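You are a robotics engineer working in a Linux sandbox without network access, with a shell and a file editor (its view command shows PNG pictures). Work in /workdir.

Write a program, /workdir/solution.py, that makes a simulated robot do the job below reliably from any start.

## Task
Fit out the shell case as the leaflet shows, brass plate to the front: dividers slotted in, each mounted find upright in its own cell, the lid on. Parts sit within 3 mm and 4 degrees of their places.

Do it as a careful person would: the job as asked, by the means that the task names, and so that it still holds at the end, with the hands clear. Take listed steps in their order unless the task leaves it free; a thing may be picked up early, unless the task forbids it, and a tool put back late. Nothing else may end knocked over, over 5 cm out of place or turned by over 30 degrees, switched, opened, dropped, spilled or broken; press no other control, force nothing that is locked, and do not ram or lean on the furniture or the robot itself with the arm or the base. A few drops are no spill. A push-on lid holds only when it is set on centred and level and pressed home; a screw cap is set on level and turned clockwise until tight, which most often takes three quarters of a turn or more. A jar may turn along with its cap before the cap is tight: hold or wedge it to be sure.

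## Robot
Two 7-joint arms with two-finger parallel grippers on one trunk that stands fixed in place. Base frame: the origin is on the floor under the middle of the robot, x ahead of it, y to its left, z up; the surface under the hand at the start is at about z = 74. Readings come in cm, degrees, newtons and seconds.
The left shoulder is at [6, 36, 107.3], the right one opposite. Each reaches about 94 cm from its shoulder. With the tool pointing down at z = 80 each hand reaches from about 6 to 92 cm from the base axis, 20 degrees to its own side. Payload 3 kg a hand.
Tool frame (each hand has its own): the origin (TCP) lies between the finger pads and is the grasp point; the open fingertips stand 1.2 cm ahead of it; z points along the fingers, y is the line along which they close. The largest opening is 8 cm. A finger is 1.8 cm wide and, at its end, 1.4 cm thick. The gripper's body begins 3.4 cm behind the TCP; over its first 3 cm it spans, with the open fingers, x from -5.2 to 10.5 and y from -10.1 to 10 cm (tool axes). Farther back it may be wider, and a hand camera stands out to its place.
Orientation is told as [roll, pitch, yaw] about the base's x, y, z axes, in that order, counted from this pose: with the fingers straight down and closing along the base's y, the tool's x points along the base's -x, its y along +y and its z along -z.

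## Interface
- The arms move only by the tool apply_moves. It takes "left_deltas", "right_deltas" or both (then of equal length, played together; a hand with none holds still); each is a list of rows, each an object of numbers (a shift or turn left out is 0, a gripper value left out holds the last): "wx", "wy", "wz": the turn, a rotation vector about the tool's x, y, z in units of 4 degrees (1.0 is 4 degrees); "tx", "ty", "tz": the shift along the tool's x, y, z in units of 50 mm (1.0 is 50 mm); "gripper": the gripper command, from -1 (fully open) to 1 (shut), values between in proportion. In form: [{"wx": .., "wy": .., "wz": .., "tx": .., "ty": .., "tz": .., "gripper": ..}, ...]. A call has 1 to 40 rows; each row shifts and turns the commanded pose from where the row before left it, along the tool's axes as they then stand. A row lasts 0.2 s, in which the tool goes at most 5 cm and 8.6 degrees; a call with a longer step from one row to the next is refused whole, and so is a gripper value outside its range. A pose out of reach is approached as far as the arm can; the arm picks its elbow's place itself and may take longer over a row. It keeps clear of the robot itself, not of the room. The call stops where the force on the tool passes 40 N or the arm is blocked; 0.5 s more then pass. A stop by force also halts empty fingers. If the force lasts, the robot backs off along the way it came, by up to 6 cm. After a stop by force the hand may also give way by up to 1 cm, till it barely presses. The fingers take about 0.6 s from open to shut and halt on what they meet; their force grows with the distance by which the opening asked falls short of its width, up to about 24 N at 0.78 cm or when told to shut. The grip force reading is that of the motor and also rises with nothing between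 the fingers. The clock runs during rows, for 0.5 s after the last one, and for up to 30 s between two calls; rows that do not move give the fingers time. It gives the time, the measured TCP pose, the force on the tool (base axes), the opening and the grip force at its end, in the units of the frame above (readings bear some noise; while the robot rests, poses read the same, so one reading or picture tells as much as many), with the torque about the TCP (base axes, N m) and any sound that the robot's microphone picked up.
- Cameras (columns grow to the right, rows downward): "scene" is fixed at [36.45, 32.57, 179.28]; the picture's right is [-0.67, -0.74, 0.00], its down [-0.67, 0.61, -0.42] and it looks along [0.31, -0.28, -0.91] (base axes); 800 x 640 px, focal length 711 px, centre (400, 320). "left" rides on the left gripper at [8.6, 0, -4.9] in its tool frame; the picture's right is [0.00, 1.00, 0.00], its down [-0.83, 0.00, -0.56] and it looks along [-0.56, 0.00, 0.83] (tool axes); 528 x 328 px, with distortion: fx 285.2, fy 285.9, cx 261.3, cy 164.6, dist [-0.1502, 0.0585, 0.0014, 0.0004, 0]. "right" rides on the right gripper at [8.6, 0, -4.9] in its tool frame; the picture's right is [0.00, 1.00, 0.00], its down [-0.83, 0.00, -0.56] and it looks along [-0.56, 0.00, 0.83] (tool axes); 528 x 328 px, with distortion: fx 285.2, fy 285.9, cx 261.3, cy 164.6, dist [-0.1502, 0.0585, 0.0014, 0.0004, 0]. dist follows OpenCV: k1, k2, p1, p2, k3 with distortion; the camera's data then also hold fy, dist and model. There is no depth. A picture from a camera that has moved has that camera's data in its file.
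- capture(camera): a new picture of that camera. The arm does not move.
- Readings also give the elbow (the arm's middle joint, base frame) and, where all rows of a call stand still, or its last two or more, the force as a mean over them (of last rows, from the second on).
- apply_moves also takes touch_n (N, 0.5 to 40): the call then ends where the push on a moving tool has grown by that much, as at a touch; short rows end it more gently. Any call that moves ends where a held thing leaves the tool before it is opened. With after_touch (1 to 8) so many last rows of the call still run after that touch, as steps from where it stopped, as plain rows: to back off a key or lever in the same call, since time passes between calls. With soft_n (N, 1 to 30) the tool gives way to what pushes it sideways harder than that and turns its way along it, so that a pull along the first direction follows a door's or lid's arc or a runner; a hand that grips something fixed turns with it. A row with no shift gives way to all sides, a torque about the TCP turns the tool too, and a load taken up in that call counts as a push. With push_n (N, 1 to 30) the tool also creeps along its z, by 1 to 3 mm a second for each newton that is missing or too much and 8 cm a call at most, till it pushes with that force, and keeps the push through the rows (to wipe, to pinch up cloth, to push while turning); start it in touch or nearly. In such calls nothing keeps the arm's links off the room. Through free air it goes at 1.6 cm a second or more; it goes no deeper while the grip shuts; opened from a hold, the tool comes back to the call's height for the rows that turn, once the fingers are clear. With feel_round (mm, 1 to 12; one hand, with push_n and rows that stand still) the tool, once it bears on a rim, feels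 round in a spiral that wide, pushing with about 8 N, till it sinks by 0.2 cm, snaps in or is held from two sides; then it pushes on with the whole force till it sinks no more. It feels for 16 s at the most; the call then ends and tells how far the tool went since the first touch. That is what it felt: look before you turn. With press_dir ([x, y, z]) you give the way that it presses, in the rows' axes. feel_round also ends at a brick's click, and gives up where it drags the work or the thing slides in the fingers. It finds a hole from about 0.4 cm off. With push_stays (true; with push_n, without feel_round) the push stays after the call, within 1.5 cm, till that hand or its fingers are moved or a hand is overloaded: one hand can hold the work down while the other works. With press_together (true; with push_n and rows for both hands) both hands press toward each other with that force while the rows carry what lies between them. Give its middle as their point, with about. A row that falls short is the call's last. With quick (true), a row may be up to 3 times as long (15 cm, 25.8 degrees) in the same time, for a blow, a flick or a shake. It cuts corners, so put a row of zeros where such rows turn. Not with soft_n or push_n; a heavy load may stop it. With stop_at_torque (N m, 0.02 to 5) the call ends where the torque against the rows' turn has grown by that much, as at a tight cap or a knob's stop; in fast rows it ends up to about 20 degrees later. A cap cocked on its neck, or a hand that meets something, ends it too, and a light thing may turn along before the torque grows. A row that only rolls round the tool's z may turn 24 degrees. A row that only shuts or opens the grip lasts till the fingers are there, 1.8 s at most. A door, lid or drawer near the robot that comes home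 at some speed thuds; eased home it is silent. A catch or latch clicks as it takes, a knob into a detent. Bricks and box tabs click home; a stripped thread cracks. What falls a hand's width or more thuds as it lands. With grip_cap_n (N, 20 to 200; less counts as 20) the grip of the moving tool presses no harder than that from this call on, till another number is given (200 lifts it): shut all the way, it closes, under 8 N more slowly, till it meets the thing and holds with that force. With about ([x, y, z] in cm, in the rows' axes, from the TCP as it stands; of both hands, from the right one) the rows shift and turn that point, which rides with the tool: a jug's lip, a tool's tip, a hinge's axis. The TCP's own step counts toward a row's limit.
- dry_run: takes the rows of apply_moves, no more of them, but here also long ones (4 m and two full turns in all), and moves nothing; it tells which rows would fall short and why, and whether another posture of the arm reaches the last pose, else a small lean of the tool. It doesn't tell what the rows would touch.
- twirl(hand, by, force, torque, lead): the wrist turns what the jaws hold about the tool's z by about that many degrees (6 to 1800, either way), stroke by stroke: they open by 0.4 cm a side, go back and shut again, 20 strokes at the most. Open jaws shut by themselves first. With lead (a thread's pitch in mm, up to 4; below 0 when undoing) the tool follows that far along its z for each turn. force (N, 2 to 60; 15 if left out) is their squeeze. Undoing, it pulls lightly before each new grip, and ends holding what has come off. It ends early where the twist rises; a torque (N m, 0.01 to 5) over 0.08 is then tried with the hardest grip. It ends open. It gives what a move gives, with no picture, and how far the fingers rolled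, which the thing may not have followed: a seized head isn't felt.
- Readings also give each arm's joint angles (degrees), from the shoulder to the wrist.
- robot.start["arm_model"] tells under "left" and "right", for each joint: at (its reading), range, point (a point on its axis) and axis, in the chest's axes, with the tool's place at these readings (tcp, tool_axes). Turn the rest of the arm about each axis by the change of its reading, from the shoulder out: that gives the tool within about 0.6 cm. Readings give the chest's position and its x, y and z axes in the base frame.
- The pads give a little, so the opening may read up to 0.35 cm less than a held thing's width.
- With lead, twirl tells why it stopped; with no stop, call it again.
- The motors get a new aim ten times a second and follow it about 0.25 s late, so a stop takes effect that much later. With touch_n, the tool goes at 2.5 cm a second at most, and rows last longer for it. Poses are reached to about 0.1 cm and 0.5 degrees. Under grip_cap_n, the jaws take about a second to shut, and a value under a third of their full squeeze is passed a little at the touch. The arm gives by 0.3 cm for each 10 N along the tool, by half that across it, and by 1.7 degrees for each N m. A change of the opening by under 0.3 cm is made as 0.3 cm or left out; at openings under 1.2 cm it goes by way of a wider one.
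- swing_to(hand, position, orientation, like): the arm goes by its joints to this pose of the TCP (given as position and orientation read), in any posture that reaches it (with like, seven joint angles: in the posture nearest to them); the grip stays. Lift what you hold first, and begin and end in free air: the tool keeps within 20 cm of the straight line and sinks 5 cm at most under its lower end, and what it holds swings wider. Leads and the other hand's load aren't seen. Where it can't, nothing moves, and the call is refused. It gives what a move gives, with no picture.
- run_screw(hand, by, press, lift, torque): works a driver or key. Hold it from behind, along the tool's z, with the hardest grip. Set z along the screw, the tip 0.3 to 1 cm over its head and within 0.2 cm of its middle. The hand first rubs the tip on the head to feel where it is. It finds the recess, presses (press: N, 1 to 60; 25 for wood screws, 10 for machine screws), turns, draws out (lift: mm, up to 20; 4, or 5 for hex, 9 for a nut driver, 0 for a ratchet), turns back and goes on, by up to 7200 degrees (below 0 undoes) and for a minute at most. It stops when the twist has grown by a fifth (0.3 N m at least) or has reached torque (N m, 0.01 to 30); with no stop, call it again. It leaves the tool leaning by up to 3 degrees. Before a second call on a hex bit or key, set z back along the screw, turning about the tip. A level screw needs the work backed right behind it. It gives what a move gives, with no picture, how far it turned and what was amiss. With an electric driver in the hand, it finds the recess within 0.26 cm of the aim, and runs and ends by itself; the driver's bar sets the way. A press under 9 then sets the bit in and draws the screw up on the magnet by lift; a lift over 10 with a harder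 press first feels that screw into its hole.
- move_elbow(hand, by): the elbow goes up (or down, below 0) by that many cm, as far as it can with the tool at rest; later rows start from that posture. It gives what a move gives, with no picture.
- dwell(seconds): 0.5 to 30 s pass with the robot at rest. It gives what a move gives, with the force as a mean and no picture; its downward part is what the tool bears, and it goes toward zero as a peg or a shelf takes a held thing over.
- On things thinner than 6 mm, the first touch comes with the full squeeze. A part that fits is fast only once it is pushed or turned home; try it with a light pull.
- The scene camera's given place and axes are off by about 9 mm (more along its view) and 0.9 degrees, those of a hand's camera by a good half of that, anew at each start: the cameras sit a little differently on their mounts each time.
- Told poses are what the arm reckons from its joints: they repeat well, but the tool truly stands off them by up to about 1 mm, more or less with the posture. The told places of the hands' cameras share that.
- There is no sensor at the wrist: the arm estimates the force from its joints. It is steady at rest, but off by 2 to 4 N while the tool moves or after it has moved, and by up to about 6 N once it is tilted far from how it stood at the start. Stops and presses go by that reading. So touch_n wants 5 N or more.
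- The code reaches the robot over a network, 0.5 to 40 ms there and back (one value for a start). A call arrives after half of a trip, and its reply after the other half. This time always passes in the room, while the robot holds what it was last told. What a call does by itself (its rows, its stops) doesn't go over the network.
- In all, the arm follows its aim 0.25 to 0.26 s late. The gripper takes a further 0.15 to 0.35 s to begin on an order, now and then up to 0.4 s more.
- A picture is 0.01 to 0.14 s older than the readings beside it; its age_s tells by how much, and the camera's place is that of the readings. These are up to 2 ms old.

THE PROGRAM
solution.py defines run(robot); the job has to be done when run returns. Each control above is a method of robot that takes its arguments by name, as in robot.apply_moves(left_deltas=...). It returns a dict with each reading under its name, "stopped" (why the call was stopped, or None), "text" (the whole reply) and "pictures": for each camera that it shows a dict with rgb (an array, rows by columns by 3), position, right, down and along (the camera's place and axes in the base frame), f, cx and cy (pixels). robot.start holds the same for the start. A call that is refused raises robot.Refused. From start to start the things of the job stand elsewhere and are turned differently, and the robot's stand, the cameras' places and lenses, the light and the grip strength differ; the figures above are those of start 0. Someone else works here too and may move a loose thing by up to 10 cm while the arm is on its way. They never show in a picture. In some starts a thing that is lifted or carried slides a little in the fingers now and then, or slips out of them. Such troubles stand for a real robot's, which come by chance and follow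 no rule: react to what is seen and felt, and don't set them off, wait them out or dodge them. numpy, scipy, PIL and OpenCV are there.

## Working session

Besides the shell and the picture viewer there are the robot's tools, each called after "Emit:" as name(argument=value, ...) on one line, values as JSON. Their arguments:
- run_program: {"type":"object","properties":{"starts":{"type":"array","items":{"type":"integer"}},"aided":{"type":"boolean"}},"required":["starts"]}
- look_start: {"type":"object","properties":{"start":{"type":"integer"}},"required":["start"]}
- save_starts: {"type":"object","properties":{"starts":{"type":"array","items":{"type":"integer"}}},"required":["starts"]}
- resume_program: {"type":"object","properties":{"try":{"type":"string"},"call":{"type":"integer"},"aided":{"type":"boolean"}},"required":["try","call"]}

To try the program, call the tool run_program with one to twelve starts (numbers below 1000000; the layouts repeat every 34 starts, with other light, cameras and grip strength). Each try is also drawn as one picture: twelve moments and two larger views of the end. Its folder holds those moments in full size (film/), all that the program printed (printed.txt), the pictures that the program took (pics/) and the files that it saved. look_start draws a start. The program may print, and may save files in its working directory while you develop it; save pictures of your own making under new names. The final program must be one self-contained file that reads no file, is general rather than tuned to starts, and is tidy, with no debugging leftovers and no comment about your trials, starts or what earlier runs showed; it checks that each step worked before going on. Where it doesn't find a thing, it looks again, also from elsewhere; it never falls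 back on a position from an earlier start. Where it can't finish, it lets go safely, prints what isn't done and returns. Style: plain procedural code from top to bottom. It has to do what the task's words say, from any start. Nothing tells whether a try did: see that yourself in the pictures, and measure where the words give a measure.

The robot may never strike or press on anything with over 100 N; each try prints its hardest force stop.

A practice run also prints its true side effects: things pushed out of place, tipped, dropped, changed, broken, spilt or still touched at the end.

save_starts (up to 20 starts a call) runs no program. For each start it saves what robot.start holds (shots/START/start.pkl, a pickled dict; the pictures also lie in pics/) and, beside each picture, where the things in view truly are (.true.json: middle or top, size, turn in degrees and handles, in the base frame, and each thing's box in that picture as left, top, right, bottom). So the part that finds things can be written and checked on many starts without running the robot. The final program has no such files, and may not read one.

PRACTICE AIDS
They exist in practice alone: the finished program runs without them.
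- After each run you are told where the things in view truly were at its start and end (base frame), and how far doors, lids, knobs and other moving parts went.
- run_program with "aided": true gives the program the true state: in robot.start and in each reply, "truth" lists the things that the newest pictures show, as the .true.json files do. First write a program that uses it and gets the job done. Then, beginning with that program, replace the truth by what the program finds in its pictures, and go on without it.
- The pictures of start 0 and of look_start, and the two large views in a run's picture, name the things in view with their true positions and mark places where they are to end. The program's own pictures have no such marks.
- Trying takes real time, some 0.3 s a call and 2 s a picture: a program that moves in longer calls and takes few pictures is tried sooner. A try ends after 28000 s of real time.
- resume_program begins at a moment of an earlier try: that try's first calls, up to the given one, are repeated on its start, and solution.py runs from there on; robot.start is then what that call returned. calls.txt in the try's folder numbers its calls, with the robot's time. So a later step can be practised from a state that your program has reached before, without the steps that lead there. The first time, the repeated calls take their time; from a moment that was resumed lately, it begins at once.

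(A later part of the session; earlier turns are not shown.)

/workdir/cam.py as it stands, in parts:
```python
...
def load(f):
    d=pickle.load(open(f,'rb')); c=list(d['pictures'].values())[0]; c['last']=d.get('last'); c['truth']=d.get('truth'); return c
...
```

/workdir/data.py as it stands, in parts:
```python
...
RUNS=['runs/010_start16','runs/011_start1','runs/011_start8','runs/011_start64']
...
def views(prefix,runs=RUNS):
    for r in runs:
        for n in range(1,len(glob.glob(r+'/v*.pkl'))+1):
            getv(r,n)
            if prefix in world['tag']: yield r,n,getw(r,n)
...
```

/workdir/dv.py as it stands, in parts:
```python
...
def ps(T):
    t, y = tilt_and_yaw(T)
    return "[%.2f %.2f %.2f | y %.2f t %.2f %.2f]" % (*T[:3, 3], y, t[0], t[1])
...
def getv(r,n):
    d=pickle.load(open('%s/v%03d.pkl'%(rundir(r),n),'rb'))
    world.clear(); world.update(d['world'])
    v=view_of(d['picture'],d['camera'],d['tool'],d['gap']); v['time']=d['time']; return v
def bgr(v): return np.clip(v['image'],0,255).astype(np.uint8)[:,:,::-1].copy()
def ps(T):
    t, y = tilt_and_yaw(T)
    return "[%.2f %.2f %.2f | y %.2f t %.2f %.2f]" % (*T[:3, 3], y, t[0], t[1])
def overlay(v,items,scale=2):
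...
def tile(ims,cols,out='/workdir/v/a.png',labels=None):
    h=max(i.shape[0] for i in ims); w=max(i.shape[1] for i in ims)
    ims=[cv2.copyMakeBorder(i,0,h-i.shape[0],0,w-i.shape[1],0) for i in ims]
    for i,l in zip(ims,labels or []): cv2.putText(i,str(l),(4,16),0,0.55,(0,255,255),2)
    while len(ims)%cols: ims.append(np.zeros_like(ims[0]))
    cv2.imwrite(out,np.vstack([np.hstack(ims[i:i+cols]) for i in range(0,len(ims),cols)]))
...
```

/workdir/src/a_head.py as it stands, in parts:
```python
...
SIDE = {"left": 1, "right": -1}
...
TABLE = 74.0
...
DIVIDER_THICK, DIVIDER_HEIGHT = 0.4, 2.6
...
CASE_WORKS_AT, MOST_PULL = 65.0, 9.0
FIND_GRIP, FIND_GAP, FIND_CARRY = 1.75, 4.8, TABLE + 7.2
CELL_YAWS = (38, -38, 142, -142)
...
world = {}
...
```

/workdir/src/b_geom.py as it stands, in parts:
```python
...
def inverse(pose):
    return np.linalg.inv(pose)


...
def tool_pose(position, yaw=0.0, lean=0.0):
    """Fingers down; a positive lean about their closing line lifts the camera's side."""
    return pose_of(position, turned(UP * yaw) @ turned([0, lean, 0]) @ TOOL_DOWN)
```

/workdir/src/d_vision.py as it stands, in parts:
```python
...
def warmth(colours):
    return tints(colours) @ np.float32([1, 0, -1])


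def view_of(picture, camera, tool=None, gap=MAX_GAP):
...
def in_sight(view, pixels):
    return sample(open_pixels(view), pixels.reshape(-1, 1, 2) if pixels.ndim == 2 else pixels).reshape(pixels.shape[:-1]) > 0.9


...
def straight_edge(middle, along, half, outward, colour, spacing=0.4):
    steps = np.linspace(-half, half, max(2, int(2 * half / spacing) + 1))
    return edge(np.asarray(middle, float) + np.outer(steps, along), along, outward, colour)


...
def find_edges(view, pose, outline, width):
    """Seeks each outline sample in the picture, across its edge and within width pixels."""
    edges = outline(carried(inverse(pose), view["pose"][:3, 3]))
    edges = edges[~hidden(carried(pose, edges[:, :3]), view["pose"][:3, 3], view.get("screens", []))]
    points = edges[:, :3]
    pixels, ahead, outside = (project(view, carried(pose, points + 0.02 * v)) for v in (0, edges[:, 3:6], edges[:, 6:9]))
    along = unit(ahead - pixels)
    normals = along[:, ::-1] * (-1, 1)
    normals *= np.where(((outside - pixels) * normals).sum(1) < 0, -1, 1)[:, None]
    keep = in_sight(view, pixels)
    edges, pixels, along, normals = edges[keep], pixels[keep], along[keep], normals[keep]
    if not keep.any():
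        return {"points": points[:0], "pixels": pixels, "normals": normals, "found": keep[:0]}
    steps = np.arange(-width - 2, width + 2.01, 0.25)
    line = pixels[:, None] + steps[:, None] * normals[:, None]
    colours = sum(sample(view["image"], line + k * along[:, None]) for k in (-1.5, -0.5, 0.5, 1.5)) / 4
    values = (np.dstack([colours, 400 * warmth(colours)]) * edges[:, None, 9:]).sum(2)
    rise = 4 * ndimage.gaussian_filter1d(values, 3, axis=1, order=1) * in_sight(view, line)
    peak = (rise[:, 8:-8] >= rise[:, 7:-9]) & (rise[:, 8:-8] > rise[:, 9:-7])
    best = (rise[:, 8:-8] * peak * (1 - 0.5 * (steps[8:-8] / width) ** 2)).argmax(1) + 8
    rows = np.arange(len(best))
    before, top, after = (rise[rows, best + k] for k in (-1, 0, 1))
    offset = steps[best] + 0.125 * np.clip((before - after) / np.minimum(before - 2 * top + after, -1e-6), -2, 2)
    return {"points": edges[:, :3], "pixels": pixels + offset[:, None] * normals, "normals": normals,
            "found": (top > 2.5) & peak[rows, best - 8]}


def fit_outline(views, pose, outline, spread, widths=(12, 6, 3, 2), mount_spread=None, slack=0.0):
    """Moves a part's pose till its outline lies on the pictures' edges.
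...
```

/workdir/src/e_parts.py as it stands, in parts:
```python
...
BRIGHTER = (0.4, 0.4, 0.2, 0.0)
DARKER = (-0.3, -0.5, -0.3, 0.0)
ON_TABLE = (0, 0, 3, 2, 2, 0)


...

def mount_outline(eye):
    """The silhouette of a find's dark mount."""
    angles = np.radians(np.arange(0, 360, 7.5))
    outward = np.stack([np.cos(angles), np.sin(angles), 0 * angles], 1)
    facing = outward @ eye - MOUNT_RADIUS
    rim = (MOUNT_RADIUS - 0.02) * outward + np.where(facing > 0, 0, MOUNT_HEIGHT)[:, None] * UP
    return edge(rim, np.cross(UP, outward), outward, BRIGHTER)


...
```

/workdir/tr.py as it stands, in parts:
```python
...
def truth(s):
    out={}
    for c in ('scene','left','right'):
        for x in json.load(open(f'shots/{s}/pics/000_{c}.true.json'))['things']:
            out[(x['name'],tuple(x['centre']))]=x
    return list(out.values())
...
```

View /workdir/v/a.png

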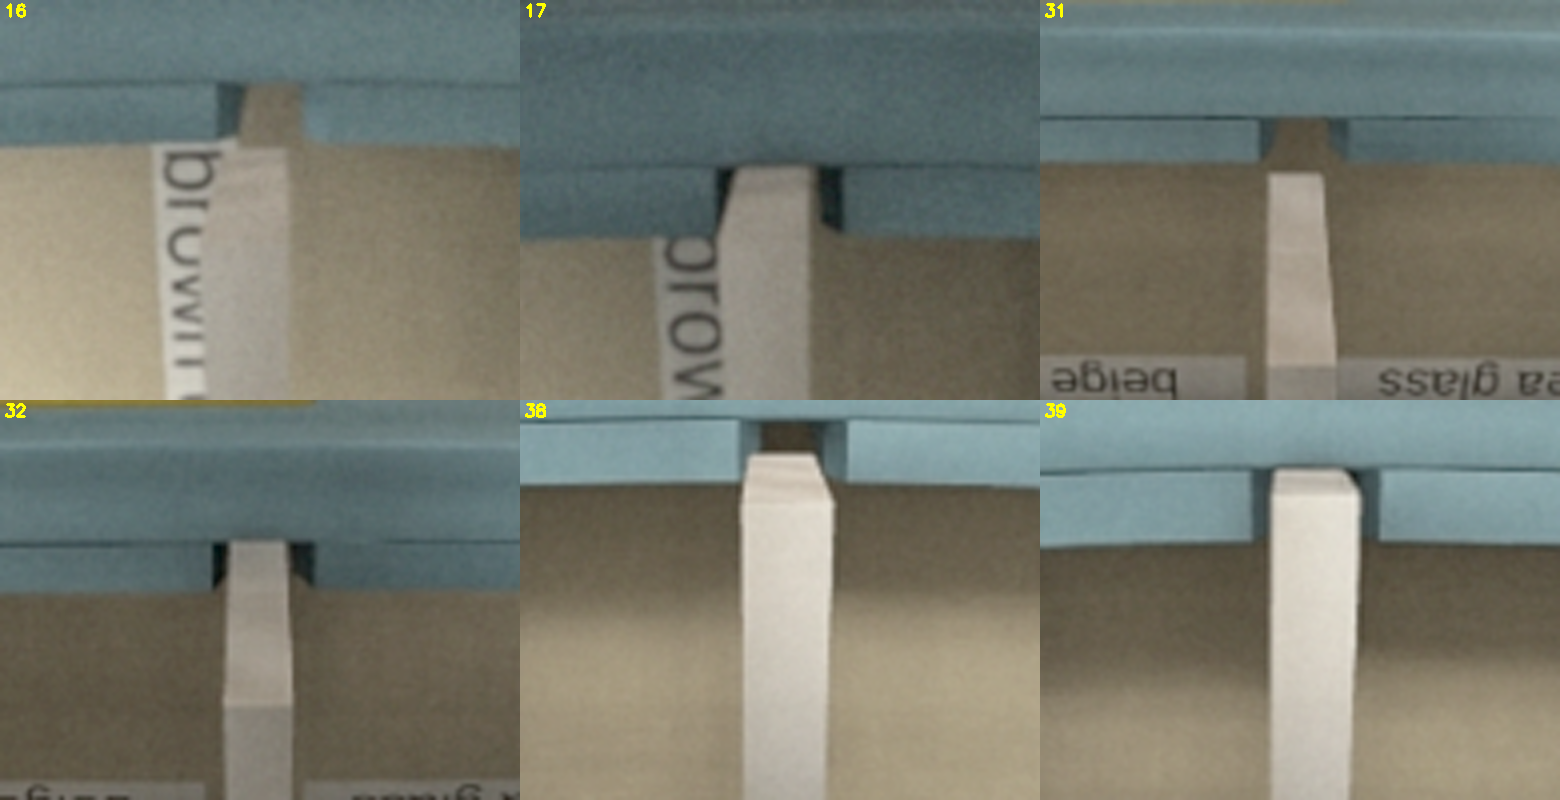

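```bash
cd /workdir; python3 - <<'E'
import re
p='src/d_vision.py'; s=open(p).read()
old=s[s.index("    values = (np.dstack([colours, 400"):s.index("    peak = (rise[:, 8:-8]")]
new='''    slopes = 4 * ndimage.gaussian_filter1d(np.dstack([colours, 400 * warmth(colours)]), 3, axis=1, order=1)
    weights = edges[:, None, 9:]
    rise = np.where(weights.any(-1), (slopes * weights).sum(-1), 0.6 * np.linalg.norm(slopes, axis=-1)) * in_sight(view, line)
'''
s=s.replace(old,new); open(p,'w').write(s)
p='src/e_parts.py'; s=open(p).read()
s=s.replace("DARKER = (-0.3, -0.5, -0.3, 0.0)\n","DARKER = (-0.3, -0.5, -0.3, 0.0)\nANY_CHANGE = (0.0, 0.0, 0.0, 0.0)\n")
s=s.replace('''def mount_outline(eye):''','''def held_outline(eye):
    """The stretch of a held divider from the fingers to its end, in axes that start at the grip."""
    top, bottom = DIVIDER_HEIGHT - DIVIDER_GRIP, -DIVIDER_GRIP
    across, along, _ = np.eye(3)
    edges = [straight_edge((0, -END_AHEAD, z), across, 0.08, -along, ANY_CHANGE, 0.02) for z in (top, bottom)]
    for side in (-1, 1):
        edges.append(straight_edge((side * DIVIDER_THICK / 2, 3 - END_AHEAD, top), along, 2.8, side * across, ANY_CHANGE, 0.12))
    return np.vstack(edges)


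def mount_outline(eye):''')
open(p,'w').write(s)
p='src/a_head.py'; s=open(p).read()
s=s.replace("FIND_GRIP, FIND_GAP,","DIVIDER_GRIP, END_AHEAD, DIVIDER_GAP, DIVIDER_CARRY = 2.2, 7.75, 1.8, TABLE + 8.6\nFIND_GRIP, FIND_GAP,")
open(p,'w').write(s)
E
cat > t19.py <<'E'
from dv import *
import dv
G=fit_outline.__globals__
ims=[]
getv(6,40); mounts=dict(world['mount'])
for n,ahead,flip in ((15,7.45,0),(16,7.45,0),(17,7.45,0),(30,4.45,0),(31,4.45,0),(32,4.45,0),(37,7.75,0),(38,7.75,0),(39,7.75,0)):
    d=pickle.load(open('runs/006_start0/v%03d.pkl'%n,'rb')); world.clear(); world.update(d['world']); world['gains']={c:np.ones(3,np.float32) for c in SIDE}
    v=view_of(d['picture'],d['camera'],d['tool'],d['gap'])
    G['END_AHEAD']=ahead; G['DIVIDER_GRIP']=2.8
    P=v['tool']@inverse(tool_pose((0,0,0),90))
    Q,sh,db=fit_outline([v],P,held_outline,(2,0,0.5,0.15,0.4,0.0),(12,6,3,2))
    Q2,sh2,db2=fit_outline([v],P,held_outline,(2,0,0.5,0.15,0.4,0.3),(12,6,3,2))
    print(n,ps(inverse(P)@Q),round(sh,2),db,ps(inverse(P)@Q2),round(sh2,2),db2)
    ims.append(overlay(v,[(Q,held_outline)],2)[:560,380:680])
tile(ims,5)
E
python3 t19.py
```

```text
15 [0.10 -0.03 0.00 | y 0.04 t 0.31 0.00] 1.0 [0.19 0.   0.14 0.01 0.01 0.  ] [0.10 -0.07 0.19 | y 0.01 t 0.63 0.00] 1.0 [0.24 0.   0.12 0.01 0.02 0.08]
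16 [0.08 0.00 0.00 | y 0.23 t 0.16 0.00] 0.9 [0.78 0.   0.13 0.01 0.02 0.  ] [0.09 0.03 -0.07 | y 0.19 t -0.35 -0.00] 0.9 [1.49 0.   0.13 0.01 0.06 0.15]
17 [0.12 0.16 0.00 | y 0.09 t -0.76 -0.00] 0.88 [0.77 0.   0.13 0.01 0.02 0.  ] [0.12 0.14 0.04 | y 0.10 t -0.41 -0.00] 0.87 [1.52 0.   0.14 0.01 0.06 0.15]
30 [0.00 -0.00 -0.00 | y -0.03 t 0.58 -0.00] 1.0 [0.25 0.   0.41 0.03 0.01 0.  ] [0.00 -0.08 0.15 | y -0.01 t 1.13 -0.00] 1.0 [0.61 0.   0.39 0.02 0.08 0.15]
31 [0.04 -0.07 0.00 | y 0.01 t 0.66 0.00] 0.98 [0.24 0.   0.42 0.03 0.01 0.  ] [0.04 -0.16 0.17 | y 0.06 t 1.28 0.00] 0.98 [0.61 0.   0.39 0.02 0.08 0.15]
32 [0.02 0.17 0.00 | y -0.02 t 4.68 -0.00] 0.96 [0.27 0.   0.45 0.03 0.01 0.  ] [0.03 0.10 0.11 | y -0.03 t 5.03 -0.00] 1.0 [0.68 0.   0.44 0.03 0.11 0.19]
37 [-0.04 -0.09 0.00 | y 0.13 t 0.53 0.00] 0.98 [0.25 0.   0.13 0.01 0.01 0.  ] [-0.04 -0.13 0.24 | y 0.16 t 1.04 0.00] 1.0 [0.27 0.   0.1  0.01 0.01 0.07]
38 [0.03 -0.15 0.00 | y 0.09 t 0.53 0.00] 1.0 [0.22 0.   0.12 0.01 0.01 0.  ] [0.03 -0.18 0.19 | y 0.10 t 0.76 0.00] 1.0 [0.23 0.   0.1  0.01 0.01 0.07]
39 [0.01 -0.16 0.00 | y -0.00 t 3.47 -0.00] 0.94 [0.26 0.   0.16 0.01 0.01 0.  ] [0.03 -0.21 0.33 | y -0.19 t 3.66 -0.01] 1.0 [0.23 0.   0.1  0.01 0.01 0.07]
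```

View /workdir/v/a.png

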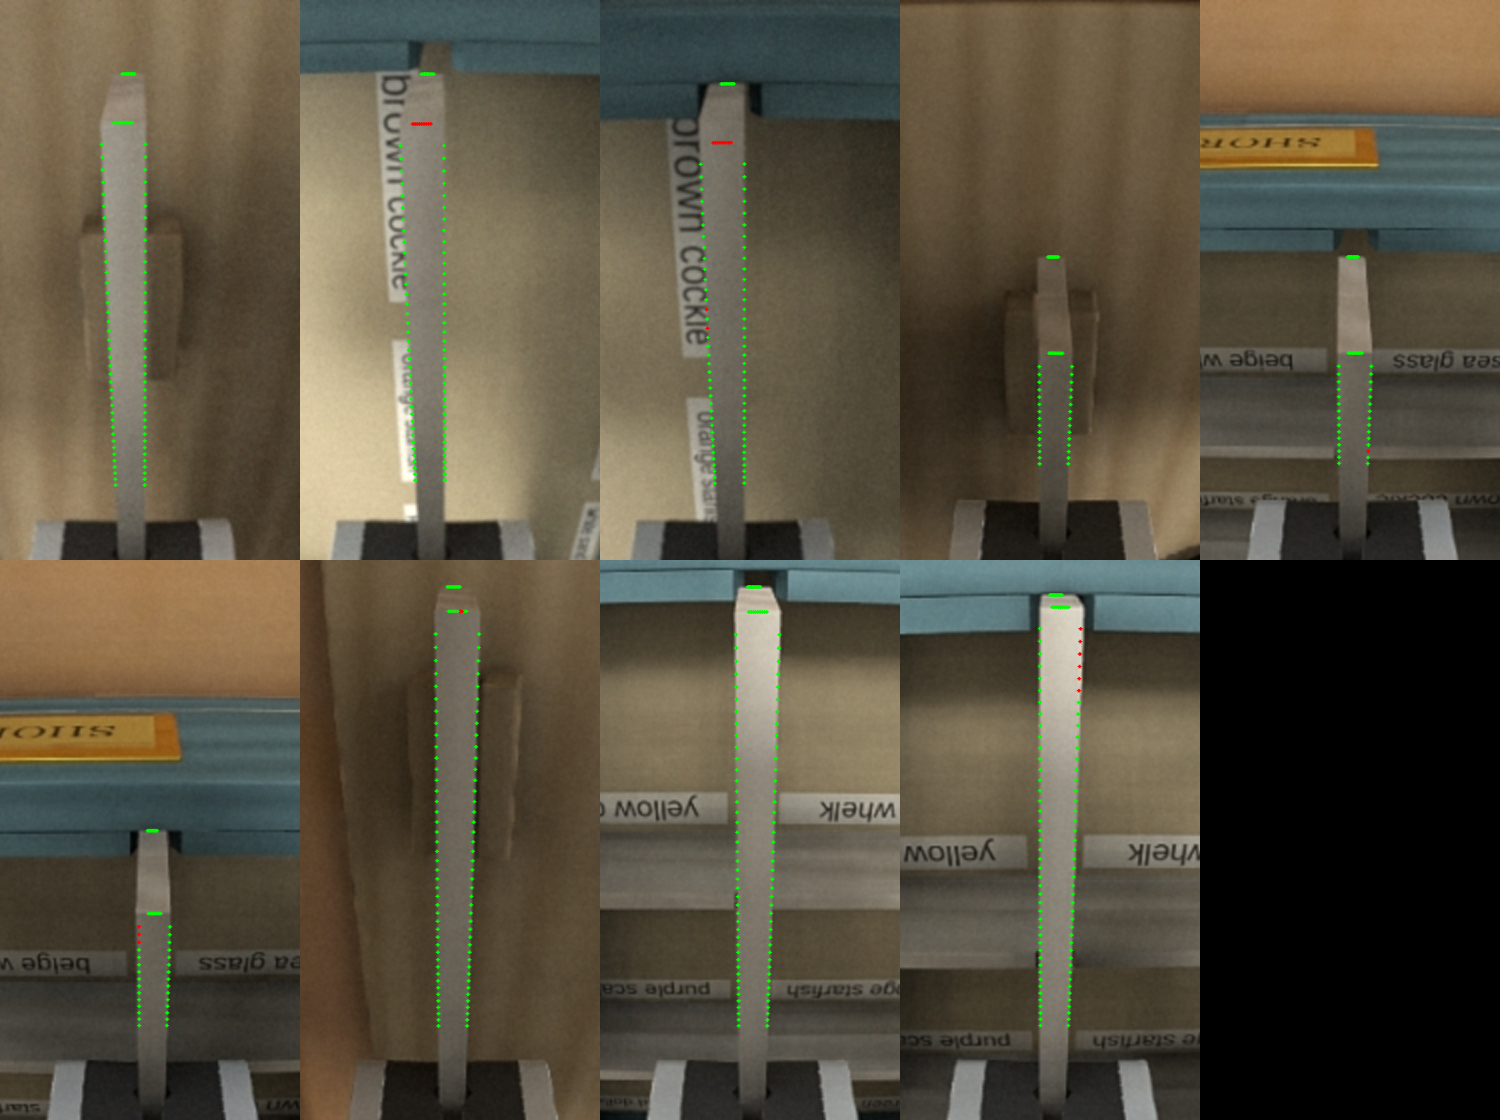

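```bash
cd /workdir; python3 - <<'E'
from data import *
print([ [t['yaw']+90 for t in tr.truth(s) if 'glazed' in t['name']] for s in range(34)])
print([t for t in tr.truth(0) if 'glazed' in t['name']])
ims=[]
for r,n,v in views('lid',RUNS[:2]):
    print(r,n,world['tag']); ims.append(bgr(v))
tile(ims[:6],3)
E
```

```text
[[6.0], [4.0], [5.0], [3.0], [83.0], [-1.0], [-1.0], [4.0], [-3.0], [268.0], [-1.0], [258.0], [-2.0], [-2.0], [-2.0], [1.0], [74.0], [2.0], [86.0], [3.0], [87.0], [-4.0], [167.0], [174.0], [253.0], [0.0], [-3.0], [1.0], [-5.0], [-1.0], [-5.0], [-5.0], [2.0], [5.0]]
[{'name': 'glazed case lid', 'centre': [66.2, 37.4, 76.5], 'size': [23.0, 20.6, 3.4], 'yaw': -84.0, 'tilt': 0, 'foot_top_z': [74.8, 78.2]}]
runs/010_start16 29 lid
runs/010_start16 30 lid hover
runs/011_start1 29 lid
runs/011_start1 30 lid hover
```

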